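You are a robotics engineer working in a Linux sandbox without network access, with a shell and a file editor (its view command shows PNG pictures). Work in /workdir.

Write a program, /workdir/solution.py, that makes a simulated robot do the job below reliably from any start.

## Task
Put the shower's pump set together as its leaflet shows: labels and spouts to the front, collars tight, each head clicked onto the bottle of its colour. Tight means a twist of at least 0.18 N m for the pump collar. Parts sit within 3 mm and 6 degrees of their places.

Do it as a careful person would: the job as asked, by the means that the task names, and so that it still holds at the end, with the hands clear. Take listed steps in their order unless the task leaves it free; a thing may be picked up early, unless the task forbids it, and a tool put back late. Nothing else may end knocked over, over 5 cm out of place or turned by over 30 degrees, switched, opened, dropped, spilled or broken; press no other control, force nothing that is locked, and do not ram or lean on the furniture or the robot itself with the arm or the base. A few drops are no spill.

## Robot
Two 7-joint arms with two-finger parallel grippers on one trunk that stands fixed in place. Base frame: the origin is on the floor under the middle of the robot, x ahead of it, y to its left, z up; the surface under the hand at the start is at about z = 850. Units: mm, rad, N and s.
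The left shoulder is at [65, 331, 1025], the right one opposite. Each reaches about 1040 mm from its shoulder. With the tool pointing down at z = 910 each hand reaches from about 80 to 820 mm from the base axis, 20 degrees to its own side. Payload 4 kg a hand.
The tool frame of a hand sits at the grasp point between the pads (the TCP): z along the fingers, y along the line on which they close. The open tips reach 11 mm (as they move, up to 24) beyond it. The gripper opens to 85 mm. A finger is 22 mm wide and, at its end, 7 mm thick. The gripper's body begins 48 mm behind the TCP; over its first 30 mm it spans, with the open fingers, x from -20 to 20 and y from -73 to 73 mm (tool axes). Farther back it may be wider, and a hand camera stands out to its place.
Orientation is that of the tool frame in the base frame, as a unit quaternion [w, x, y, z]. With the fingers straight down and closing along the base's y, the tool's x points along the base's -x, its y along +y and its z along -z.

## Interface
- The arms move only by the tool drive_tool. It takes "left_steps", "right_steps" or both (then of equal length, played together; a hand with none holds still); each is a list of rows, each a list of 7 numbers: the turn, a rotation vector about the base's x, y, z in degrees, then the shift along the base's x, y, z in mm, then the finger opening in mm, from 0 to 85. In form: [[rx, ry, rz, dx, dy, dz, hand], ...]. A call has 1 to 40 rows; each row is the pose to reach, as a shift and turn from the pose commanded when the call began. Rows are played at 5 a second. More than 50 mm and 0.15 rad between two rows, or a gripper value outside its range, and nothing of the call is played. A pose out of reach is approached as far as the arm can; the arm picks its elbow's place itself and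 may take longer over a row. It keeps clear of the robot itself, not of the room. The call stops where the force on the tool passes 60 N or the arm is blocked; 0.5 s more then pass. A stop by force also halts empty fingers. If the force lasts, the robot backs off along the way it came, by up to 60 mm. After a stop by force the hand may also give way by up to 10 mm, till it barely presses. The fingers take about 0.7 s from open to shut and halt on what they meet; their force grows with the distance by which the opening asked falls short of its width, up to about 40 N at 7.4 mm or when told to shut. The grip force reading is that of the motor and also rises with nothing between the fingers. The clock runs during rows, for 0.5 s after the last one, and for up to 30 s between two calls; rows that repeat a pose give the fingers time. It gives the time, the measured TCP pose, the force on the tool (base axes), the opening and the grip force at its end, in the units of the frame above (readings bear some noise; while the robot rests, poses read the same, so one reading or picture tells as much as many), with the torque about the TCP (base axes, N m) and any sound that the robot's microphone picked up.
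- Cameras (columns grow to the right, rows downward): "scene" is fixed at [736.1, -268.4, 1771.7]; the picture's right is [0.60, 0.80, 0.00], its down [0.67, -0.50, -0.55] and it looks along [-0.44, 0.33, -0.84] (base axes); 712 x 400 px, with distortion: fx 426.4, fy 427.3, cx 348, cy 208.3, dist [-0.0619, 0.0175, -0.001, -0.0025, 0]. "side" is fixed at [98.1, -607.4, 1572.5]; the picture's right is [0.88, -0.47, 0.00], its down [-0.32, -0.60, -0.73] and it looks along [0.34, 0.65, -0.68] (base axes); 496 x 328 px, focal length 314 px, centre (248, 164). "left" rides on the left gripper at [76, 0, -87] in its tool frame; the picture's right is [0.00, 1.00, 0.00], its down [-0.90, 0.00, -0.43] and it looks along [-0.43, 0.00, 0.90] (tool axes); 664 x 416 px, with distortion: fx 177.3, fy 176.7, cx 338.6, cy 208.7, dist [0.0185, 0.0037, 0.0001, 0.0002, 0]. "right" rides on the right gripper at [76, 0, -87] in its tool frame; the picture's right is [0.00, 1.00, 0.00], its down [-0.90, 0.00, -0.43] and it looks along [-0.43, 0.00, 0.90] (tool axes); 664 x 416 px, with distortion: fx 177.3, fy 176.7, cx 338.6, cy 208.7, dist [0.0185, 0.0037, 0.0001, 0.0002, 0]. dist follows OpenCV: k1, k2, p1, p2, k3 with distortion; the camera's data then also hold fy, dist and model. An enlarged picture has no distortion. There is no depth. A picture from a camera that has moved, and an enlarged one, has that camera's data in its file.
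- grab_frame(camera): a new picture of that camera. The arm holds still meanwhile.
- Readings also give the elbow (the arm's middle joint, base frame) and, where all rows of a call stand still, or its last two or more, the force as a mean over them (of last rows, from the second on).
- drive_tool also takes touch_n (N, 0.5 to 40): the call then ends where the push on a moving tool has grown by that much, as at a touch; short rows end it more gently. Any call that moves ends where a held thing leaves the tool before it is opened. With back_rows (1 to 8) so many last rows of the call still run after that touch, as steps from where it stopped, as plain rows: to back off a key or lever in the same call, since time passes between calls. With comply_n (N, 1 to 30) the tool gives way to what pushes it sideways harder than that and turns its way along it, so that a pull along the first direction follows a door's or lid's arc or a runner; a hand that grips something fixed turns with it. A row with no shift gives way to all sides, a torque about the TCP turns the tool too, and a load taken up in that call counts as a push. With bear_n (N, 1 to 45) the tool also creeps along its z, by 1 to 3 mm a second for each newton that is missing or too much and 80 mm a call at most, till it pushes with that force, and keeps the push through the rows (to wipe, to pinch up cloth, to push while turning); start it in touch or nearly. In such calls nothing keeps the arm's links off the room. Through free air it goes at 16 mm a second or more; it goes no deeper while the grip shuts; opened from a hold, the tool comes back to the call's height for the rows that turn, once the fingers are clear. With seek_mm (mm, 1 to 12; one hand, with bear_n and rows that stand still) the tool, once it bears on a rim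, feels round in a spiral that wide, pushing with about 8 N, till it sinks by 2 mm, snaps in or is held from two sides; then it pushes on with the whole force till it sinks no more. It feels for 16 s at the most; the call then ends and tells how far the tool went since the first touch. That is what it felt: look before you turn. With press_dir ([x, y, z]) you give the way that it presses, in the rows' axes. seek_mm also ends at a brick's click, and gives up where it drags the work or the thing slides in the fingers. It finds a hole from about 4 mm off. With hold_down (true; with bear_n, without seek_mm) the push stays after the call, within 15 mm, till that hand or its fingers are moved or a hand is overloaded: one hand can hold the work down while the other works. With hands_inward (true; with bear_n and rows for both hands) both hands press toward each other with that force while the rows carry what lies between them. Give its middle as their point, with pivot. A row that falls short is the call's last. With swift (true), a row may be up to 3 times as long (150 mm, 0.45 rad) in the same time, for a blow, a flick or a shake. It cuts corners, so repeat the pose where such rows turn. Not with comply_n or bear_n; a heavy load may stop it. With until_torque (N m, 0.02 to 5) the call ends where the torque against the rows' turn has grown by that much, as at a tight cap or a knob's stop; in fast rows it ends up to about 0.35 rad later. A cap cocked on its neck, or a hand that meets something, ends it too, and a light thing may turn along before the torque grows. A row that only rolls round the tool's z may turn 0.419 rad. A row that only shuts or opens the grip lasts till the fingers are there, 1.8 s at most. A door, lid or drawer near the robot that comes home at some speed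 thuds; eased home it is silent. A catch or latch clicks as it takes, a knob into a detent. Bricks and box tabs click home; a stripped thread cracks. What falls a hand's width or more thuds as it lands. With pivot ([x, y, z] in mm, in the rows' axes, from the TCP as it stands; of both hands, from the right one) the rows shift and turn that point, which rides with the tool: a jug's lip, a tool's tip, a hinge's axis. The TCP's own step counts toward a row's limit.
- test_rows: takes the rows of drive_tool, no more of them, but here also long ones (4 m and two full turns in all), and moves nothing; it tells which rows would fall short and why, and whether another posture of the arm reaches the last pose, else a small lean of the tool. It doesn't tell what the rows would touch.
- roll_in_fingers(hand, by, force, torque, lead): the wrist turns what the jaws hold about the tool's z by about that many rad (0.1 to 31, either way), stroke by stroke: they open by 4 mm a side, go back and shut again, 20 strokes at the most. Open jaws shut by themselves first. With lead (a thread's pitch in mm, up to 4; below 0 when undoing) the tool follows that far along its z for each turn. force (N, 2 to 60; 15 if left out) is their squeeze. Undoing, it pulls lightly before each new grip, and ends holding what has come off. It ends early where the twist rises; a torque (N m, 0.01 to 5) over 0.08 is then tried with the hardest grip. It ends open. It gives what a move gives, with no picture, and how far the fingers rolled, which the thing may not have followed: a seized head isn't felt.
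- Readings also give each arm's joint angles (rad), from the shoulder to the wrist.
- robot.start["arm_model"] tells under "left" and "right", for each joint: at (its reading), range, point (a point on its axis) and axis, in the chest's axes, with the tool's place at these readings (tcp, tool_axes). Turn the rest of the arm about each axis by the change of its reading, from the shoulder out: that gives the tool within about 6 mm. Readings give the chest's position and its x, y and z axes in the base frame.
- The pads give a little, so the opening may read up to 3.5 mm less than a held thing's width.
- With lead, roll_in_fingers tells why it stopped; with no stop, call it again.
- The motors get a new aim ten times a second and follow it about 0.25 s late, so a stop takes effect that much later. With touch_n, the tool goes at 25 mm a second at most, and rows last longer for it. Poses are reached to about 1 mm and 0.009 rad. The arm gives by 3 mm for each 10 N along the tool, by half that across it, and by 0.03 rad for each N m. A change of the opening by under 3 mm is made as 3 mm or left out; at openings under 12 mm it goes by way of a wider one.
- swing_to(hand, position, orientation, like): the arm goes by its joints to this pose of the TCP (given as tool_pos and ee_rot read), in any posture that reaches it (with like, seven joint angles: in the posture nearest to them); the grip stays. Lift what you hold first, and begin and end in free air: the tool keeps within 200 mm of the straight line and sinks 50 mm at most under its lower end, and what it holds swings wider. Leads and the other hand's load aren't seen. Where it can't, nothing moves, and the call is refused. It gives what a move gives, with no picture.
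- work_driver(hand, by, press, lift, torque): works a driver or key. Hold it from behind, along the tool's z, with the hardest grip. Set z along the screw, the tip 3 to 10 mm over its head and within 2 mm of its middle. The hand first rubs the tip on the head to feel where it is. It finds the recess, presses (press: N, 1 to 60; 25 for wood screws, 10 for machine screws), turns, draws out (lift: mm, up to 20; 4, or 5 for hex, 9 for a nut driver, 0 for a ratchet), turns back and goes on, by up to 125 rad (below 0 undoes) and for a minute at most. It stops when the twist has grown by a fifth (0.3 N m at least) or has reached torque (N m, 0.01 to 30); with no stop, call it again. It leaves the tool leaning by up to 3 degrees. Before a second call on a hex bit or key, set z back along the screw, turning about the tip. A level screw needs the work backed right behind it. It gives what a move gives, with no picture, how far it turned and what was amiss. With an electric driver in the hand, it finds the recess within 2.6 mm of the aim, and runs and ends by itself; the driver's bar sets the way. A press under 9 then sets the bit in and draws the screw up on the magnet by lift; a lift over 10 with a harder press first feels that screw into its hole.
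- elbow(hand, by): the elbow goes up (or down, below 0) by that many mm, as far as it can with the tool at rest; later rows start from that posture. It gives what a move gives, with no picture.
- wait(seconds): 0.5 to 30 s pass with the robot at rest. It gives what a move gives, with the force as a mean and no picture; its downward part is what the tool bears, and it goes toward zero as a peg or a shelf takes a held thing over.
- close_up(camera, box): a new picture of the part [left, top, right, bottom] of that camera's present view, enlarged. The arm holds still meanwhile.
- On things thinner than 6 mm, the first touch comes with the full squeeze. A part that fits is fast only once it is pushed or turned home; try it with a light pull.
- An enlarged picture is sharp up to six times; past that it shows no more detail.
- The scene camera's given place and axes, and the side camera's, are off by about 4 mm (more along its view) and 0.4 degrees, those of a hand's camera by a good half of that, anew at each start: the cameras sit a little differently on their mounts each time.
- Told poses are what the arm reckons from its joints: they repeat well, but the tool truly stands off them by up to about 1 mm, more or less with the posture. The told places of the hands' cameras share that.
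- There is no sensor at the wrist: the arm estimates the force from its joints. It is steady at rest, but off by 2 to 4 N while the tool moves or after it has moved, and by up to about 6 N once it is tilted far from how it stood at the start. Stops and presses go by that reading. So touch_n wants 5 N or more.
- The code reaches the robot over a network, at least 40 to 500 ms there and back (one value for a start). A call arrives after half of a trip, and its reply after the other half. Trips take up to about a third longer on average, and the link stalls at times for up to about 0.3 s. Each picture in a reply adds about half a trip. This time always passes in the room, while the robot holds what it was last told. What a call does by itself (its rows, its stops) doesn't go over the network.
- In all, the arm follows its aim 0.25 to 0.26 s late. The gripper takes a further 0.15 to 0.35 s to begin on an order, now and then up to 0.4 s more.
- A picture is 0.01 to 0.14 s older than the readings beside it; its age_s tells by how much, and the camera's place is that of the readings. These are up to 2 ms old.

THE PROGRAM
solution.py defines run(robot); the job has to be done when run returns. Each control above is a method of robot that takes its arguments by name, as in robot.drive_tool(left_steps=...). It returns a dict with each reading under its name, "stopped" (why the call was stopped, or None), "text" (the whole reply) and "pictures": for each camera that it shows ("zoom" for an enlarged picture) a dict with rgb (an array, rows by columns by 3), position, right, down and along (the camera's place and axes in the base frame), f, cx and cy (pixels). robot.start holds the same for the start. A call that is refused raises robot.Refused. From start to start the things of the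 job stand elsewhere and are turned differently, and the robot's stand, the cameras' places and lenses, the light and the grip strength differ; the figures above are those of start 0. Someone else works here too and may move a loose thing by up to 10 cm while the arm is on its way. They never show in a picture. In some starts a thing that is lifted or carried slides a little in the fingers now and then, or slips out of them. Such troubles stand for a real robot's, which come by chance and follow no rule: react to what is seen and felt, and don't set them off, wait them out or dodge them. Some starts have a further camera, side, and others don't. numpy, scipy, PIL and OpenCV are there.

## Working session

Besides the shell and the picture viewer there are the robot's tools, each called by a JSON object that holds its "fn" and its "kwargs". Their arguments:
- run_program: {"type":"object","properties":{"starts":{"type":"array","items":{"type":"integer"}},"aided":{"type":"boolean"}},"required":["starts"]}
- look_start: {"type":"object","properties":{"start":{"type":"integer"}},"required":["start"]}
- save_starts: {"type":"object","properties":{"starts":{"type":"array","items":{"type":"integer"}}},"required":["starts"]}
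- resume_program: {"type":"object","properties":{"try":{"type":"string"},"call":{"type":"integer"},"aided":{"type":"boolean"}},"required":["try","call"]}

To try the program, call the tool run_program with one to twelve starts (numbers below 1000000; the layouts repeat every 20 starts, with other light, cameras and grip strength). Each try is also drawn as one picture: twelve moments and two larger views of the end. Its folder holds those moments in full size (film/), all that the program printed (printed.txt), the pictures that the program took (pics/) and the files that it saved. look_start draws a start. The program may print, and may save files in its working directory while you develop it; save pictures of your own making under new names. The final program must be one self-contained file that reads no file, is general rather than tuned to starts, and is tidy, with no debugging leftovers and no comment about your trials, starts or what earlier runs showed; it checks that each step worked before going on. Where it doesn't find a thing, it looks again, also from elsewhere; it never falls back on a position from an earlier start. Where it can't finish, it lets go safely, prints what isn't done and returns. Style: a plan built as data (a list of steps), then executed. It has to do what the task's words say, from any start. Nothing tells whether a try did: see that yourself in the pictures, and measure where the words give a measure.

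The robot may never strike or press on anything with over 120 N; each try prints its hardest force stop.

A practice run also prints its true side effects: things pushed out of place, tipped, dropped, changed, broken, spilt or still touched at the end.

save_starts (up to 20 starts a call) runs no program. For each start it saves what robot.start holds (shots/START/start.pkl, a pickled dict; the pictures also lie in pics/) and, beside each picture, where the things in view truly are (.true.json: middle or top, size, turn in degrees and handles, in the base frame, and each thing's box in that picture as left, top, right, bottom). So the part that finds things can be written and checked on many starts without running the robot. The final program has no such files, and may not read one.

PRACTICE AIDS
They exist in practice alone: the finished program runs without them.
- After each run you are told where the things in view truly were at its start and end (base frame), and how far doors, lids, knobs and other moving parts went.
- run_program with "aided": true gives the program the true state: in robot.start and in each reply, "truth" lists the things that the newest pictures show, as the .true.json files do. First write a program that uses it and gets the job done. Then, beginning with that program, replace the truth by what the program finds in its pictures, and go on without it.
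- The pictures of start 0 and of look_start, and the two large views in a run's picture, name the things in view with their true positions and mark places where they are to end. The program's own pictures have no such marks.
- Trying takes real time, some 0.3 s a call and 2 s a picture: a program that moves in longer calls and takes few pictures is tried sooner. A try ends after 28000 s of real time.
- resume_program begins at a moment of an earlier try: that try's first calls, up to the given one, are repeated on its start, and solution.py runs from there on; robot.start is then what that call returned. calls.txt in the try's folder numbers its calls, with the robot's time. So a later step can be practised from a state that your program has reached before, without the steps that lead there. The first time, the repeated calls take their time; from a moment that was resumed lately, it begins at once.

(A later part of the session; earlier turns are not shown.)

```bash
cd /workdir && cat src/60_fitter*
```

```text
# ---------------------------------------------------------------------------
# Fitting the parts, and checking the work.
# ---------------------------------------------------------------------------

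THREAD_LEAD = 3.0
TIGHTENING_TORQUE = 0.3
RAKE_HEIGHT = 46.0
AIMS = ((0, 0), (0, 0), (0.8, 0), (-0.8, 0), (0, 0.8), (0, -0.8))


class BaseMissing(Trouble):
    """What a part goes into does not show where it was."""


class Fitter:
    """Carries out the steps of the plan, and checks each of them."""

    def __init__(self, scout):
        self.scout, self.bench, self.hands = scout, scout.bench, Hands(scout)
        self.chosen, self.seated, self.stiff = {}, [], set()

    def part_of(self, joint):
        if joint not in self.chosen:
            free = [part for part in self.bench.parts if part.name == joint.part and part not in self.chosen.values()]
            self.chosen[joint] = min(free, key=lambda part: part.pose is None)
        return self.chosen[joint]

    def base_of(self, joint):
        return self.chosen[joint.base] if joint.base else self.bench.caddy

    def goal(self, joint, height=0.0):
        """The part's pose at a height over its seat: upright, facing front, in line with the mouth."""
        base = self.base_of(joint)
        x, y, _ = carry(base.pose, (*joint.seat[:2], base.height))
        return shift(x, y, self.bench.table + joint.level + height) @ turn(z=heading(self.bench.caddy.pose[:, 0]))

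    def offset(self, joint):
        """How the part lies off its seat, as last seen."""
        return inv(self.goal(joint)) @ self.part_of(joint).pose

    def working_arm(self, point):
        return min(self.scout.arms.values(), key=lambda arm: norm(arm.aim[:3, 3] - point))

    def both_views(self, point, width):
        """Close-ups by the working hand and by the watching one."""
        arm = self.working_arm(point)
        own, watch = arm.look(point, width), self.scout.other(arm).look(point, width)
        watch.tool = shift(*-watch.camera.skew) @ watch.tool
        return own, watch

    def measure(self, joint):
        """Fits the held part and its base to the pictures of both hands."""
        load, base, bench = self.hands.load, self.base_of(joint), self.bench
        part, pinch = load.part, UP * load.grip.height
        top, low = carry(load.pose, UP * part.height), self.goal(joint)[:3, 3]
        low[2] = base.pose[2, 3] + base.height - 10
        own, watch = self.both_views((top + low) / 2, top[2] - low[2] + 2 * part.shape.half[1] + 40)
        tool, hand = own.tool, [(own.hand, own.tool)]

        def outlines(thing, pose, others):
            return [Outline(own, thing.shape, pose, others), Outline(watch, thing.shape, pose, others + hand)]

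        checkpoint(load.arm.robot, self, joint, name="me")  # DEV
        if part.kind == "bottle":
            load.note_turn(own)
        held, place = tool @ load.hold, base.pose
        of_part = outlines(part, held, bench.bodies())
        of_base = outlines(base, place, [*bench.bodies(base), (part.shape, held)])
        swings = [tool @ nudged(load.hold, (0, 0, 0, 0, pitch, 0), pinch) for pitch in around(15, 1)]
        slid = best_trial(of_part, swings, grid(around(7, 0.7), [0], around(7, 0.7)) @ tool[:3, :3].T, 0.6)
        print("slide?", round(support(of_part, held), 2), round(support(of_part, slid), 2))  # DEV
        if support(of_part, slid) > support(of_part, held) + 0.15:
            held = slid
        place = best_trial(of_base, [place], grid(around(4, 0.5), around(4, 0.5), [0]), 0.6)
        skews = grid(around(3.7, 0.4), around(3.7, 0.4), [0]) @ watch.pose[:3, :3].T - watch.camera.skew
        votes = [each.agreement(pose, skews, 0.5) for each, pose in ((of_part[1], held), (of_base[1], place))]
        skew = skews[np.argmax(sum(votes) - norm(skews, axis=1))]

        def poses(change):
            return tool @ nudged(inv(tool) @ held, change[:6], pinch), nudged(place, change[6:12], UP * base.height)

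        def seen_at(change):
            eyes = inv(own.pose), inv(watch.pose) @ shift(*(skew + change[12:]))
            return [eye @ pose for pose in poses(change) for eye in eyes]

        in_hand = np.array([2, 0.5, 2, 0.5, 3, 2 * (part.kind == "head")]) * (0.15 if part.kind == "spring" else 1)
        change = fit(of_part + of_base, seen_at, (*in_hand, 1.5, 1.5, 0.5, 0.3, 0.3, 0 if base.round else 1, 1, 1, 1))
        shares = [support([each], each.view.pose @ seen) for each, seen in zip(of_part + of_base, seen_at(change))]
        held, place = poses(change)
        d = inv(tool) @ held  # DEV
        print("MEAS", part.name, "hold", carry(d, pinch) - carry(load.hold, pinch), turn_vector(d @ inv(load.hold)), "base", (place - base.pose)[:3, 3], "off", watch.camera.skew + skew + change[12:], np.array(shares))  # DEV
        dbg2(f"meas {part.name}", zip(of_part + of_base, seen_at(change)))  # DEV
        if not load.is_held() or max(shares[:2]) < part.least_support:
            raise Trouble(f"the {part.name} does not show in the hand")
        load.hold = inv(tool) @ held
        if max(shares[2:]) < 0.5:
            raise BaseMissing(f"the {base.name} does not show where it was")
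        base.pose = shift(z=(base.pose - place)[2, 3]) @ place
        if min(shares[2:]) > 0.6:
            watch.camera.skew = watch.camera.skew + skew + change[12:]

    def inspect(self, joint, height=0.0):
        """Finds the part near that height over its seat, in the pictures of both hands."""
        part, pose = self.part_of(joint), self.goal(joint, height)
        views = self.both_views(carry(pose, UP * (part.height - 15)), max(100, 5 * part.shape.half[1]))
        others = [*self.bench.bodies(part), (views[0].hand, views[0].tool)]
        outlines, aside = outlines_of(views, part.shape, pose, others), around(4, 0.5)
        pose = best_trial(outlines, [pose], grid(aside, aside, span(-6, 14, 0.5)), 0.6)
        if not part.round:
            pose = best_trial(outlines, [pose @ turn(z=yaw) for yaw in around(30, 1)], np.zeros((1, 3)), 0.6)
        pose, share = align(views, part.shape, pose, 1, (1, 1, 1, 1, 1, 0 if part.round else 2), others)
        print("INSP", part.name, fmt(inv(self.goal(joint, height)) @ pose), round(share, 2))  # DEV
        dbg(f"insp {part.name}", [(view, part.shape, pose, others) for view in views])  # DEV
        if share < 0.45:
            raise Trouble(f"the {part.name} does not show in its place")
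        part.pose = pose

    def inspect_bore(self, joint):
        """Looks down the barrel: its far wall only brightens upward, unless a spring's coils stand before it."""
        mouth = self.goal(joint, joint.mouth)[:3, 3]
        arm = self.working_arm(mouth)
        off = ((arm.aim @ arm.camera.mount)[:3, 3] - mouth)[:2]
        arm.move(arm.eased(shift(*(22 * unit(off) - off)) @ arm.aim))
        view = arm.look(mouth, 60)
        sides = [shift(*mouth) @ turn(z=heading(mouth - view.eye) + angle) for angle in range(-69, 70, 2)]
        wall = np.array([carry(side, grid([6.5], [0], span(-36, -4, 0.5))) for side in sides])
        sectors = np.mean(np.split(sample(view.rgb.mean(2), view.project(wall)) + 10, 7), 1)
        dips = (sectors / np.maximum.accumulate(sectors, 1)).min(1)
        print("BORE", round(np.sort(dips)[1], 2))  # DEV
        if np.sum(dips < 0.82) < 2:
            raise Trouble("the spring does not show in its barrel")
        self.part_of(joint).pose = self.goal(joint)

    def look_in_seat(self, joint):
        if joint.part == "spring":
            self.inspect_bore(joint)
        else:
            self.inspect(joint, joint.rest)

    def is_in(self, joint):
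        """Whether the part, as last seen, stands upright and has entered its base."""
        part = self.part_of(joint)
        if part.pose is None:
            return False
        off = self.offset(joint)
        upright = lean_of(off) < 5 and (part.round or abs(heading(off[:, 0])) < 45)
        return upright and norm(off[:2, 3]) < 5 and off[2, 3] < joint.entry

    def lower(self, joint):
        """Brings the held part over its seat and lowers it.

        A part that lands on the rim is lifted, measured anew and then aimed a little aside. One
        that has entered is never lifted, since it might take its base along, but pushed on.
        """
        load = self.hands.load
        arm, part = load.arm, load.part
        _, spin = self.hands.placing(arm, part, inv(load.hold), self.goal(joint, joint.release))

        def pose(height):
            return self.goal(joint, height) @ turn(z=spin)

        high = self.bench.top() + HEADROOM
        over = high - pose(0)[2, 3]
        load.bring(pose(over), high)
        self.scout.take_turn(arm)
        self.measure(joint)
        if norm((pose(over) - load.pose)[:3, 3]) > 3:
            load.bring(pose(over), high)
        for aside in AIMS:
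            arm.approach(pose(joint.mouth + 5) @ inv(load.hold))
            self.measure(joint)
            start = shift(*aside) @ pose(joint.mouth + 2) @ inv(load.hold)
            start = arm.home_in(start, load.hold[:3, 3]) @ start
            end = shift(z=joint.release - joint.mouth - 2) @ start
            if part.kind == "bottle" and load.setbacks:
                load.lead_in(start)
            for _ in range(2):
                arm.feel(end, 6)
                short = (arm.pose - end)[2, 3]
                print("DOWN", part.name, (load.pose - self.goal(joint, joint.release))[:3, 3])  # DEV
                if short < 1.5:
                    return
            if not load.is_held():
                raise Trouble(f"the {part.name} slipped out of the fingers")
            if joint.release + short < joint.entry:
                if part.kind != "collar":
                    arm.feel(shift(z=-10) @ end, 20)
                    print("PUSH", part.name, (load.pose - self.goal(joint, joint.release))[:3, 3])  # DEV
                    arm.play([arm.pose])
                    self.stiff.add(joint)
                return
        raise Trouble(f"the {part.name} did not go in")

    def fetch(self, part, goal):
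        """Gets the part into a hand that holds it by its top, in a way that suits the goal.

        A bottle that lay is first stood up again, so that its label can be looked for.
        """
        hands = self.hands
        if not hands.load:
            hands.take(part, goal)
        if not hands.load.by_top:
            hands.pass_over(goal)
        if part.kind == "bottle" and lean_of(hands.load.origin) >= MOST_LEAN:
            hands.put_back()
            raise Trouble(f"the {part.name} had to be stood up")

    def rake(self, part):
        """Draws the brush's handle through the alleys between the bottles, where the part may be caught.

        A collar is pushed to the front, where a socket keeps it from rolling away; other parts go out at the back.
        """
        bench, hands, caddy = self.bench, self.hands, self.bench.caddy
        brush = next(thing for thing in bench.parts if thing.kind == "brush")
        if brush.pose is None:
            self.scout.search(brush)
        self.fetch(brush, caddy.pose @ shift(ALLEYS[0], 24, RAKE_HEIGHT))
        load, high = hands.load, bench.top() + HEADROOM
        first, last = (85, 6) if part.kind == "collar" else (-54, 75)
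        for x in ALLEYS:
            _, spin = hands.placing(load.arm, brush, inv(load.hold), caddy.pose @ shift(x, 24, RAKE_HEIGHT))
            start = caddy.pose @ shift(x, first, RAKE_HEIGHT) @ turn(z=spin)
            load.bring(shift(z=high - start[2, 3]) @ start, high)
            load.arm.feel(start @ inv(load.hold), 7, 5)
            load.arm.feel(shift(*((last - first) * caddy.pose[:3, 1])) @ load.arm.aim, 10)
            load.arm.step(LIFT * UP)
        hands.put_back()

    def locate(self, joint):
        """Looks for a lost part; one that was lost over its seat may have ended in it."""
        part = self.part_of(joint)
        if part.last_seen is not None and norm(part.last_seen[:2] - self.goal(joint)[:2, 3]) < 25:
            with contextlib.suppress(Trouble):
                self.look_in_seat(joint)
        if part.pose is None:
            self.scout.search(part)

    def insert(self, joint):
        """Puts the part into its base, or onto it."""
        part = self.part_of(joint)
        if self.hands.load and self.hands.load.part is not part:
            self.hands.put_back()
        try:
            if part.pose is None and not self.hands.load:
                self.locate(joint)
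            if not self.is_in(joint):
                self.fetch(part, self.goal(joint, joint.release))
        except OutOfReach:
            if joint.base and part.last_seen is not None and norm(part.last_seen - self.bench.caddy.middle) < 280:
                self.rake(part)
            raise
        if self.hands.load:
            for arm in self.scout.arms.values():
                arm.heard = ""
            try:
                self.lower(joint)
            except BaseMissing:
                self.hands.put_back()
                self.scout.follow_caddy(self.seated)
                raise
            self.hands.let_go()
            self.look_in_seat(joint)
        if not self.is_in(joint):
            raise Trouble(f"the {part.name} has not gone in straight")
        self.seated.append(part)

    def stand_over(self, point, opening, azimuths=(0,)):
        """Brings a hand upright with its tips round the point."""
        place = point + UP * tip_of(opening)
        near = self.working_arm(place)
        for arm in (near, self.scout.other(near), near):
            pose = min((tool_pose(place, azimuth) for azimuth in azimuths), key=lambda pose: abs(arm.wrist_turn(pose)))
            if arm.reaches(shift(z=20) @ pose):
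                break
        self.scout.take_turn(arm)
        arm.travel(pose, self.bench.top() + 2 * HEADROOM, opening)
        return arm

    def has_snapped(self):
        return any("snap" in arm.heard for arm in self.scout.arms.values())

    def press(self, joint):
        """Presses a part home with the shut finger tips, and looks at it."""
        arm = self.stand_over(self.goal(joint, joint.mouth + self.part_of(joint).height)[:3, 3], 0)
        arm.feel(shift(z=-joint.mouth - 40) @ arm.aim, 40)
        if not self.has_snapped():
            arm.bear_down()
        arm.step(30 * UP, 5)
        arm.climb(self.bench.top() + 2 * HEADROOM)
        arm.set_grip(42)
        self.inspect(joint)

    def settle(self, joint):
        """Makes sure that the part is down; one that went in stiffly or stands proud is pressed."""
        if joint in self.stiff or abs(self.offset(joint)[2, 3]) > 1.8:
            self.press(joint)
        if abs(self.offset(joint)[2, 3]) > 2.5:
            raise Trouble(f"the {joint.part} is not down in its place")

    def tighten(self, joint):
        """Screws the collar down until it turns no further under a twist well over the one asked for."""
        collar = self.part_of(joint)
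        arm, tight = self.stand_over(carry(collar.pose, UP * collar.height) + UP * (0.5 - collar.height), 48), False
        for by in (24.0, 3.0, 3.0, 3.0):
            reply = arm.call("roll_in_fingers", hand=arm.side, by=by, lead=THREAD_LEAD, torque=TIGHTENING_TORQUE)
            tight = "torque asked" in str(reply["stopped"]) and reply["fingers rolled"] < 0.2
            if tight:
                break
        arm.aim, arm.grip = arm.pose, min(85.0, arm.opening)
        arm.climb(arm.aim[2, 3] + LIFT)
        self.inspect(joint)
        if not tight or self.offset(joint)[2, 3] > 1.8:
            raise Trouble("the collar is not tight yet")

    def straighten(self, joint):
        """Turns the spout to the front if it is off, while the head is still loose on its stem."""
        head, grip, yaw = self.part_of(joint), TOP_GRIPS["head"], heading(self.offset(joint)[:, 0])
        if abs(yaw) > 2.5:
            spout = heading(head.pose[:, 1])
            arm = self.stand_over(carry(head.pose, UP * (grip.height - grip.depth)), grip.open, (spout, spout + 180))
            arm.set_grip(grip.width - grip.squeeze)
            arm.play(arm.way_to(arm.aim @ turn(z=yaw), 5))
            arm.set_grip(grip.open)
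            arm.step(LIFT * UP, 8)
            self.inspect(joint)
        if abs(heading(self.offset(joint)[:, 0])) > 4:
            raise Trouble(f"the spout of the {head.name} does not point to the front")

    def click(self, joint):
        """Presses the head until it is heard to snap on."""
        self.press(joint)
        off = self.offset(joint)
        if not self.has_snapped() or abs(off[2, 3]) > 2.5:
            raise Trouble(f"the {joint.part} has not clicked on")
        if abs(heading(off[:, 0])) > 6:
            raise Trouble(f"the {joint.part} has turned away from the front")
```

```bash
cd /workdir && cat src/55_hands* src/70_plan*
```

```text
# ---------------------------------------------------------------------------
# Taking parts, passing them from hand to hand, and letting them go.
# ---------------------------------------------------------------------------

FINGER_ROOM = 10.0
PAD_GIVE = 3.5
HEADROOM = 25.0
LIFT = 45.0
LEAST_DEPTH = 4.0
CRAMPED = 14.0
HOPELESS = 56.0


@dataclass(frozen=True)
class Grip:
    """A part's width and height where it is held, and how far the tips pass that place.

    The hand may spin about the part's axis, and pitch from its top (0) round to its foot (180).
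    An endwise grip shuts along the axis.
    """

    width: float
    height: float
    depth: float
    squeeze: float
    spins: tuple = tuple(range(0, 360, 15))
    pitches: tuple = (0, 15, -15, 30, -30)
    endwise: bool = False

    @property
    def open(self):
        return self.width + FINGER_ROOM

    def tool(self, spin, pitch, short=0.0):
        """The tool's pose in the part's frame."""
        pinch = shift(z=self.height) @ turn(z=spin) @ FINGERS_DOWN @ turn(y=pitch)
        return pinch @ turn(z=90 * self.endwise) @ shift(z=self.depth - short - tip_of(self.width))


NECK_FLATS = tuple(range(0, 360, 36))
TOP_GRIPS = {
    "bottle": Grip(23.8, 108, 7, 4.3, NECK_FLATS),
    "barrel": Grip(24.2, 109.1, 9, 4),
    "spring": Grip(11.8, 17, 7, 3),
    "piston": Grip(8.2, 36, 9, 4),
    "collar": Grip(31.8, 9, 6, 5),
    "head": Grip(22, 10, 7, 6, (-120, -105, -90, -75, -60, 60, 75, 90, 105, 120)),
    "funnel": Grip(40.7, 51, 7, 4),
    "brush": Grip(20.2, 95, 10, 4),
}
ANY_PITCH = tuple(range(45, 316, 15))
LOW_GRIPS = {
    "bottle": [Grip(51.7, height, 8, 5, (0, 90, 180, 270), ANY_PITCH) for height in (45, 65, 25)],
    "barrel": [Grip(18, height, 6, 4, pitches=ANY_PITCH) for height in (80, 70)],
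    "spring": [Grip(11.8, -3.5, 4.5, 3, pitches=(90, 270))],
    "piston": [Grip(12.1, height, 4.5, 4, pitches=ANY_PITCH) for height in (5, 11, -1)],
    "collar": [Grip(31.8, 6, 5, 5, pitches=ANY_PITCH)],
    "head": [Grip(22, 3, 4, 5, pitches=(180,)), Grip(22, -5, 8, 5, pitches=(90, 270))],
    "funnel": [Grip(8.4, 12, 5, 4, pitches=ANY_PITCH)],
    "brush": [Grip(11.8, height, 5, 4, pitches=ANY_PITCH) for height in (45, 28)],
}
# Grips that serve only to lift a part out of a cramped place.
SHIFTING_GRIPS = {
    "bottle": [Grip(24.3, 110, 6, 6, pitches=(90, 270))],
    "barrel": [Grip(18, 94, 6, 4, pitches=ANY_PITCH)],
    "spring": [
        *(Grip(11.8, height, 4.5, 3, pitches=ANY_PITCH) for height in (11, 4, 18, 25)),
        *(Grip(21.8, 10.9, depth, 3, pitches=(90, 270), endwise=True) for depth in (4, 1)),
    ],
    "piston": [Grip(44, 22, depth, 4, pitches=(90, 270), endwise=True) for depth in (3.5, 1)],
    "collar": [Grip(21, 10.5, 12, 5, pitches=(90, 270), endwise=True)],
    "head": [Grip(18, 9, 8, 5, pitches=(90, 270), endwise=True), Grip(22, 9, 6, 5, pitches=ANY_PITCH)],
    "funnel": [Grip(41.2, 51, 7, 5, pitches=ANY_PITCH)],
    "brush": [Grip(20.2, 88, 7, 4, pitches=ANY_PITCH)],
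}


@dataclass
class Load:
    """A part in a hand, with its pose in the tool frame and the pose from which it was taken."""

    arm: Arm
    part: Thing
    grip: Grip
    hold: np.ndarray
    origin: np.ndarray
    setbacks: int = 0
    may_go_home: bool = True

    @property
    def pose(self):
        return self.arm.pose @ self.hold

    @property
    def by_top(self):
        return self.grip == TOP_GRIPS[self.part.kind]

    def is_held(self):
        return self.arm.opening > self.grip.width / 2 and self.arm.read("finger_force") > 6

    def bring(self, pose, height):
        """Carries the part to that pose, on a way that keeps its foot at the height."""
        foot = self.hold[:3, 3]
        self.arm.travel(self.arm.eased(pose @ inv(self.hold), foot), height, foot=foot)

    def note_turn(self, view):
        """Sets the hold right if the hand's own camera shows that the part has turned about its axis."""
        shape, pinch = self.part.shape, UP * self.grip.height
        swings = [view.tool @ nudged(self.hold, (0, 0, 0, 0, pitch, 0), pinch) for pitch in around(15, 1.5)]
        trials = [swing @ turn(z=yaw) for swing in swings for yaw in around(20, 2)]
        seen = best_trial([Outline(view, shape, trials[0])], trials, np.zeros((1, 3)), 1.0)
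        seen, share = align([view], shape, seen, 3, (2, 2, 0.5, 1, 1, 2))
        yaw = heading((inv(trials[0]) @ seen)[:, 0])
        print("turned", round(yaw, 1), round(share, 2))  # DEV
        if share > 0.6 and abs(yaw) > 0.7:
            swing = min(swings, key=lambda swing: angle_between(swing[:3, 2], seen[:3, 2]))
            self.hold = inv(view.tool) @ swing @ turn(z=yaw)

    def lead_in(self, start):
        """From just over its pocket, dips a corner of the bottle in and lets two walls guide it upright."""

        def pose(corner, aside, drop, tilt):
            x, y = corner
            lean = shift(aside * x, aside * y, -drop) @ turn(-tilt * y, tilt * x)
            return start @ self.hold @ lean @ inv(self.hold)

        corner = max(itertools.product((1, -1), (1, -1)), key=lambda corner: self.arm.reaches(pose(corner, 0, 0, 5)))
        stations = [(0, 0, 0), (-2.5, -4, 5), (-2.5, 1, 5), (2.5, 1, 5), (2.5, 7, 0), (0, 10, 0)]
        way = np.vstack([np.linspace(a, b, 6)[1:] for a, b in zip(stations, stations[1:])])
        self.arm.play([pose(corner, *station) for station in way], touch_n=10)


class Hands:
    """Chooses grasps, and keeps track of the one part that is held."""

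    def __init__(self, scout):
        self.scout, self.bench = scout, scout.bench
        self.load = None

    def cost(self, arm, part, grip, tool):
        """How ill a pose suits the hand: out of reach, short of room, leaning or facing back."""
        if not (arm.reaches(tool) and arm.reaches(shift(z=LIFT) @ tool)):
            return np.inf
        opened, shut = (carry(tool, gripper_shape(opening).skin) for opening in (grip.open, grip.width))
        points = np.vstack([opened, shut[shut[:, 2] < tool[2, 3]], *(opened[k::5] + UP * 15 * k for k in range(1, 5))])
        room = self.bench.gaps(points, part).min()
        azimuth, tilt = azimuth_and_tilt(tool)
        return 6 - room + 20 * np.clip(0.8 - room, 0, 1.5) + norm(tilt) / 20 + abs(azimuth) / 100

    def placing(self, arm, part, grasp, goal):
        """The cost of the best turn of a part about its axis at the goal, and that turn."""
        ahead = -azimuth_and_tilt(goal @ grasp)[0]
        spins = ahead + np.arange(0, 360, 20) if part.round else [0]
        return min((self.cost(arm, part, TOP_GRIPS[part.kind], goal @ turn(z=spin) @ grasp), spin) for spin in spins)

    def top_grasp(self, arm, part, goal, taking):
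        """The cost and the grasp from the top that suits best, both for taking and at the goal."""
        grip, least, best = TOP_GRIPS[part.kind], np.inf, None
        for aside, short, pitch in itertools.product(around(6, 6), np.arange(0, grip.depth, 2), grip.pitches):
            placing, weakness = None, 2.5 * (short + abs(aside))
            for spin in grip.spins if weakness + 3 < least else ():
                grasp = grip.tool(spin, pitch, short) @ shift(x=aside)
                cost = weakness + taking(grasp)
                if cost < least and (placing is None or not part.round):
                    placing, _ = self.placing(arm, part, grasp, goal)
                if cost < least and cost + placing < least:
                    least, best = cost + placing, grasp
        return least, best

    def grasps(self, arm, part, pose, goal):
        """Ways to take the part at that pose, each as a cost, a grip and the tool's pose in the part's frame."""
        if lean_of(pose) < MOST_LEAN:
            grip = TOP_GRIPS[part.kind]
            cost, grasp = self.top_grasp(arm, part, goal, lambda grasp: self.cost(arm, part, grip, pose @ grasp))
            yield cost, grip, grasp
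            return
        level = 0 if part.kind == "bottle" else heading(pose[2])
        plumb = (lean_of(pose) + 7.5) % 15 - 7.5
        for rank, grip in [*enumerate(LOW_GRIPS[part.kind]), *((CRAMPED, grip) for grip in SHIFTING_GRIPS[part.kind])]:
            shorts = np.arange(0, max(0, grip.depth - LEAST_DEPTH) + 0.1, 2)
            for spin, pitch, short in itertools.product(grip.spins, grip.pitches, shorts):
                grasp = grip.tool(level + spin, pitch - plumb * np.cos(np.radians(spin)) * (not grip.endwise), short)
                if lean_of(pose @ grasp) < 180 - MOST_LEAN:
                    continue
                if part.shape.gap(inv(grasp), gripper_shape(grip.width + 2).skin, 2).min() < 0.3:
                    continue
                for aside in grid(around(8 * grip.endwise, 4), around(3, 3)):
                    cost = self.cost(arm, part, grip, pose @ grasp @ shift(*aside)) + abs(aside) @ (0.2, 0.5)
                    yield cost + rank + short + 8 * part.fumbles.count(grip), grip, grasp @ shift(*aside)

    def pushes(self, part):
        """Shifts that would take the part toward free room, but not toward the table's edge, the best first."""
        bench, skin, options = self.bench, carry(part.pose, part.shape.skin), []
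        for angle, length in itertools.product(range(0, 360, 15), (15, 30, 50, 80, 130, 190)):
            way = turn(z=angle)[:3, 0]
            end, path = part.middle + length * way, skin + UP + span(5, length, 5)[:, None, None] * way
            if way[0] > -0.1 or end[0] > bench.edge + 110:
                if bench.gaps(np.vstack(path), part).min() > -0.5:
                    options.append((100 * bench.crowding(part, end) + length * (1.5 - way[0]) / 40, length * way))
        return [push for _, push in sorted(options, key=lambda option: option[0])]

    def stroke(self, arm, part, push):
        """The start and the end of a stroke by which the shut fingers give the part that shift, if there is room."""
        skin, fingers, way = carry(part.pose, part.shape.skin), gripper_shape(0).skin, unit(push)
        frame = shift(*part.middle[:2], skin[:, 2].min()) @ turn(z=heading(push))
        (along, across, above), options = carry(inv(frame), skin).T, []
        for aside, height, twist in grid(around(part.shape.reach, 4), span(1.5, 19, 4.3), (0, 90)):
            if np.any((abs(across - aside) < 4 + twist / 20) & (above > height + 2.5)):
                tip = carry(frame, (along[abs(across - aside) < 16].min() - 14, aside, height + tip_of(0)))
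                start = tool_pose(tip, wrap(2 * (heading(push) + twist)) / 2)
                options.append((abs(aside) + height / 2 + twist / 20, start))
        steps = span(0, norm(push) + 5, 5)[:, None, None] * way
        for _, start in sorted(options, key=lambda option: option[0]):
            end, hand = shift(*steps[-1, 0]) @ start, carry(start, fingers)
            paths = (hand[hand[:, 2] < start[2, 3]], np.vstack(hand + steps))
            if all(self.bench.gaps(path, part).min() > 1 for path in paths) and arm.reaches(start) and arm.reaches(end):
                return start, end
        return None

    def make_room(self, arm, part, goal):
        """Pushes a part that the fingers cannot get round to where they best can, if there is a way."""
        options = []
        for push in self.pushes(part):
            if stroke := self.stroke(arm, part, push):
                ways = self.grasps(arm, part, shift(*push) @ part.pose, goal)
                options.append((min((way[0] for way in ways), default=np.inf) + len(options) / 4, stroke))
                if options[-1][0] < CRAMPED or len(options) > 15:
                    break
        if not options:
            return
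        _, (start, end) = min(options, key=lambda option: option[0])
        print("sweep", fmt(start @ FINGERS_DOWN), (end - start)[:2, 3], [round(o[0]) for o in options if o[0] < 1e9], now())  # DEV
        part.lose(part.pose)
        part.fumbles.clear()
        self.scout.take_turn(arm, start[:3, 3], end[:3, 3])
        arm.travel(shift(z=40) @ start, self.bench.top() + 2 * HEADROOM, 0)
        arm.approach(start)
        arm.feel(end, 8)
        arm.step(LIFT * UP)
        raise Trouble(f"the {part.name} had to be pushed clear first")

    def shut_on(self, arm, part, grip, pose):
        arm.set_grip(grip.width - grip.squeeze - 3 * (len(part.fumbles) > 2))
        load = Load(arm, part, grip, inv(arm.pose) @ pose, pose)
        load.hold[1, 3] -= carry(load.hold, UP * grip.height)[1]
        if not (load.is_held() and -PAD_GIVE < arm.opening - grip.width < 2.5):
            arm.set_grip(max(grip.open, min(85.0, arm.opening + FINGER_ROOM)))
            raise Trouble(f"the fingers did not get hold of the {part.name}")
        return load

    def take(self, part, goal):
        """Looks at the part once more from close by, and lifts it."""
        scout, bench = self.scout, self.bench
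        near, ways = scout.nearest_arm(part.middle), [(np.inf, None, None, None)]
        for arm in (near, scout.other(near)):
            if min(way[0] for way in ways) > CRAMPED:
                stretch = max(0.0, -arm.sign * part.middle[1] - 150) / 15
                ways += [(cost + stretch, *way, arm) for cost, *way in self.grasps(arm, part, part.pose, goal)]
        cost, grip, grasp, arm = min(ways, key=lambda way: way[0])
        if part.pose is not part.home and cost + 2 * len(part.fumbles) > 2 * CRAMPED:
            self.make_room(near, part, goal)
        try:
            if cost > HOPELESS:
                raise OutOfReach(f"the fingers cannot get at the {part.name}")
            print("grasp", arm.side, round(cost, 1), grip.height, fmt(grasp @ FINGERS_DOWN))  # DEV
            way = part.pose[:3, 2] if grip == TOP_GRIPS[part.kind] else -(part.pose @ grasp)[:3, 2]
            scout.take_turn(arm, part.middle)
            hover = shift(*(40 * way)) @ part.pose @ grasp
            arm.travel(arm.eased(shift(z=LIFT) @ hover), bench.top() + 2 * HEADROOM, grip.open)
            arm.approach(hover)
            view = arm.look(part.middle, 2 * part.shape.reach + 50)
            lean = 1.0 if part.kind in ("barrel", "brush") else 0.2
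            pose, share = align([view], part.shape, part.pose, 3, (1, 1, 0.1, lean, lean, 2), bench.bodies(part))
            print("PICK", part.name, fmt(pose), "moved", (pose - part.pose)[:3, 3], round(share, 2))  # DEV
            dbg(f"pick {part.name}", [(view, part.shape, pose)])  # DEV
            if Outline(view, part.shape, pose, bench.bodies(part)).count < 25:
                pose = part.pose
            elif share < (part.least_support if part.pose is part.home else 0.45):
                raise Trouble(f"the {part.name} is no longer where it was")
            part.fumbles.append(grip)
            arm.approach(pose @ grasp)
            self.load = self.shut_on(arm, part, grip, pose)
        finally:
            part.lose(part.pose)
        if lean_of(pose) < 10 and pose[2, 3] < bench.table + 10:
            part.home = pose
        elif part.home is None:
            part.home = shift(*part.last_seen[:2], bench.floor(part.last_seen))
        arm.step(LIFT * way)
        part.fumbles.clear()

    def meeting(self, taker, grasp):
        """The part's pose in the air at which both hands reach it most easily."""
        load, options = self.load, []
        for x, lean, spin in itertools.product((430, 370), range(0, 91, 15), range(0, 360, 15)):
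            pose = shift(x, 0, self.bench.table + 330) @ turn(x=-taker.sign * lean) @ turn(z=spin)
            pose = pose @ shift(z=-load.grip.height)
            tools = {load.arm: pose @ inv(load.hold), taker: pose @ grasp}
            if all(arm.reaches(tool) and arm.reaches(tool @ shift(z=-100)) for arm, tool in tools.items()):
                strain = [angle_between(tool[:3, 2], np.array([0, -arm.sign, -1])) for arm, tool in tools.items()]
                strain += [arm.wrist_turn(tool) / 5 for arm, tool in tools.items()]
                options.append((norm(strain), pose))
        return min(options, key=lambda option: option[0], default=(np.inf, None))

    def pass_over(self, goal):
        """Lets the other hand take a part by its top, which was out of reach as it lay."""
        load = self.load
        part, giver, taker = load.part, load.arm, self.scout.other(load.arm)
        grip, holding = TOP_GRIPS[part.kind], gripper_shape(load.grip.width)
        fingers = np.vstack([gripper_shape(opening).skin for opening in (grip.open, grip.width)])

        def taking(grasp):
            room = holding.gap(inv(load.hold), carry(grasp, fingers), 6).min()
            return np.inf if room < 1.5 else 3 * (6 - room) + self.meeting(taker, grasp)[0] / 20

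        cost, grasp = self.top_grasp(taker, part, goal, taking)
        if cost == np.inf:
            raise Trouble(f"the {part.name} cannot be passed to the other hand")
        _, pose = self.meeting(taker, grasp)
        print("pass", round(cost, 1), fmt(grasp @ FINGERS_DOWN), fmt(pose), now())  # DEV
        self.scout.take_turn(giver, pose[:3, 3])
        for arm in (giver, taker):
            arm.climb(pose[2, 3])
        giver.move(pose @ inv(load.hold) @ shift(z=-100))
        taker.move(pose @ grasp @ shift(z=-100), grip=grip.open)
        giver.move(pose @ inv(load.hold), 20)
        try:
            dbg("pass", [(arm.look(carry(load.pose, part.shape.middle), 160), part.shape, load.pose) for arm in (giver, taker)])  # DEV
            taker.approach(load.pose @ grasp)
            self.load = self.shut_on(taker, part, grip, load.pose)
            self.load.origin = load.origin
            giver.set_grip(load.grip.open)
        finally:
            empty = self.scout.other(self.load.arm)
            empty.step(-100 * empty.aim[:3, 2])
        taker.step(-60 * taker.aim[:3, 2], 20)
        self.scout.take_turn(taker)

    def let_go(self):
        load, self.load = self.load, None
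        load.part.lose(load.pose)
        load.arm.set_grip(load.grip.open)
        load.arm.step(LIFT * UP, 8)

    def resting_pose(self, load):
        """Where the load is best set down: where it first stood, or else on a free spot, if need be of the table."""
        part, bench = load.part, self.bench
        rest = part.home if load.by_top else load.origin
        ground = np.array([*carry(rest, part.shape.middle)[:2], carry(rest, part.shape.skin)[:, 2].min()])
        places = [(0, ground)] if load.by_top and load.may_go_home else []
        trays = [tray.middle for tray in bench.trays.values()]
        for spot in grid(span(-90, 90, 30) + trays[0][0], span(trays[0][1] + 90, trays[1][1] - 90, 30), [0]):
            spot[2] = min(bench.floor(spot), bench.table + TRAY_FLOOR)
            off_tray = not np.isclose(spot[2], bench.table + TRAY_FLOOR)
            places.append((10 + 5 * off_tray + 100 * bench.crowding(part, spot) + norm(spot - ground) / 50, spot))
        spins = range(0, 360, 30 if part.round else 90) if load.by_top else [0]
        least, best, margins = np.inf, rest, grid((-6, 6), (-6, 6), [2])[:, None]
        for (cost, spot), spin in itertools.product(sorted(places, key=lambda place: place[0]), spins):
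            pose = shift(*(spot - ground)) @ rest @ turn(z=spin)
            room = np.vstack(carry(pose, part.shape.skin) + margins)
            if cost < least and (spot is ground or bench.gaps(room, part).min() > 1):
                cost += self.cost(load.arm, part, load.grip, pose @ inv(load.hold))
                if cost < least:
                    least, best = cost, pose
        return best

    def put_back(self):
        if load := self.load:
            pose, high = self.resting_pose(load), self.bench.top() + HEADROOM
            load.may_go_home = False
            print("REST", load.part.name, fmt(pose), now())  # DEV
            self.scout.take_turn(load.arm, pose[:3, 3])
            load.bring(shift(z=high - carry(pose, load.part.shape.skin)[:, 2].min()) @ pose, high)
            load.arm.approach(shift(z=5) @ pose @ inv(load.hold))
            load.arm.feel(pose @ inv(load.hold), 6)
            self.let_go()

    def withdraw(self):
        """After trouble: notes whether the load is gone, and lifts both hands clear.

        A part that is held low, or has given trouble before, is put back to be taken anew.
        """
        load = self.load
        if load:
            load.setbacks += 1
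            load.arm.set_grip(load.arm.grip)
            if load.is_held():
                load.arm.climb(self.bench.top() + HEADROOM, load.hold[:3, 3])
            else:
                load.part.lose(load.pose)
                self.load = None
        for arm in self.scout.arms.values():
            arm.climb(self.bench.top() + 2 * HEADROOM)
        if self.load and (load.setbacks > 1 or not load.by_top):
            self.put_back()


# ---------------------------------------------------------------------------
# The plan.
# ---------------------------------------------------------------------------


@dataclass(frozen=True, eq=False)
class Joint:
    """Where a part sits on the part of another joint, or in the caddy.

    The seat is where its foot ends. The others are heights over the seat: where it first meets its
    base, where it has surely entered, where it is let go, and where it rests until it is made fast.
    """

    part: str
    base: "Joint"
    seat: tuple
    mouth: float
    entry: float
    release: float
    rest: float = 0.0

    @property
    def level(self):
        return self.seat[2] + (self.base.level if self.base else 0.0)

    @property
    def root(self):
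        return self.base.root if self.base else self

    def __str__(self):
        return f"the {self.part} of the {self.root.part}" if self.base else f"the {self.part}"


@dataclass(frozen=True)
class Step:
    action: str
    joint: Joint

    def __str__(self):
        return f"{self.action} {self.joint}"


def make_plan():
    """The leaflet's steps, in its order."""
    bottles = [Joint(f"{colour} bottle", None, (*pocket, 18), 24, 14, 0.5) for colour, pocket in POCKETS.items()]
    barrels = [Joint("barrel", bottle, (0, 0, 6), 46, 32, 9.5) for bottle in bottles]
    springs = [Joint("spring", barrel, (0, 0, 72), 38, 33, 29) for barrel in barrels]
    pistons = [Joint("piston", barrel, (0, 0, 94), 16, 13.5, 0.5) for barrel in barrels]
    collars = [Joint("collar", barrel, (0, 0, 96), 42, 12, 8.3, 8) for barrel in barrels]
    heads = [Joint(f"{colour} head", collar, (0, 0, 33), 9, 7, 1.2, 1.2) for colour, collar in zip(POCKETS, collars)]
    brush = Joint("brush", None, (*BRUSH_SOCKET, 18), 26, 16, 0.7)
    funnel = Joint("funnel", None, (*FUNNEL_SOCKET, 18), 22, 12, 0.7)
    stages = [
        (bottles + barrels, ("insert", "settle")),
        (springs, ("insert",)),
        (pistons, ("insert", "settle")),
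        (collars, ("insert", "tighten")),
        (heads, ("insert", "straighten", "click")),
        ([brush, funnel], ("insert", "settle")),
    ]
    return [Step(action, joint) for joints, actions in stages for joint in joints for action in actions]


def carry_out(fitter, step):
    print("STEP", step, now())  # DEV
    try:
        getattr(fitter, step.action)(step.joint)
    except Trouble:
        fitter.hands.withdraw()
        raise


def run(robot):
    readings = dict(robot.start)
    scout = Scout({side: Arm(robot, side, readings) for side in ("left", "right")}, Bench())
    fitter, plan = Fitter(scout), make_plan()
    try:
        scout, fitter, plan = restore(robot, scout, fitter, plan) or (scout.survey(), (scout, fitter, plan))[1]  # DEV: scout.survey()
        while plan:
            checkpoint(robot, scout, fitter, plan)  # DEV
            devretry(fitter, plan, plan[0], [functools.partial(carry_out, fitter, plan[0])] * 7)  # DEV: retry(plan[0], [functools.partial(carry_out, fitter, plan[0])] * 12)
            plan.pop(0)
    except Trouble as trouble:
        print(f"{trouble}. Not done: {'; '.join(map(str, plan))}.")
    try:
        fitter.hands.put_back()
        for arm in scout.arms.values():
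            scout.take_turn(arm)
    except Trouble as trouble:
        print(f"The hands could not be taken clear: {trouble}")
```

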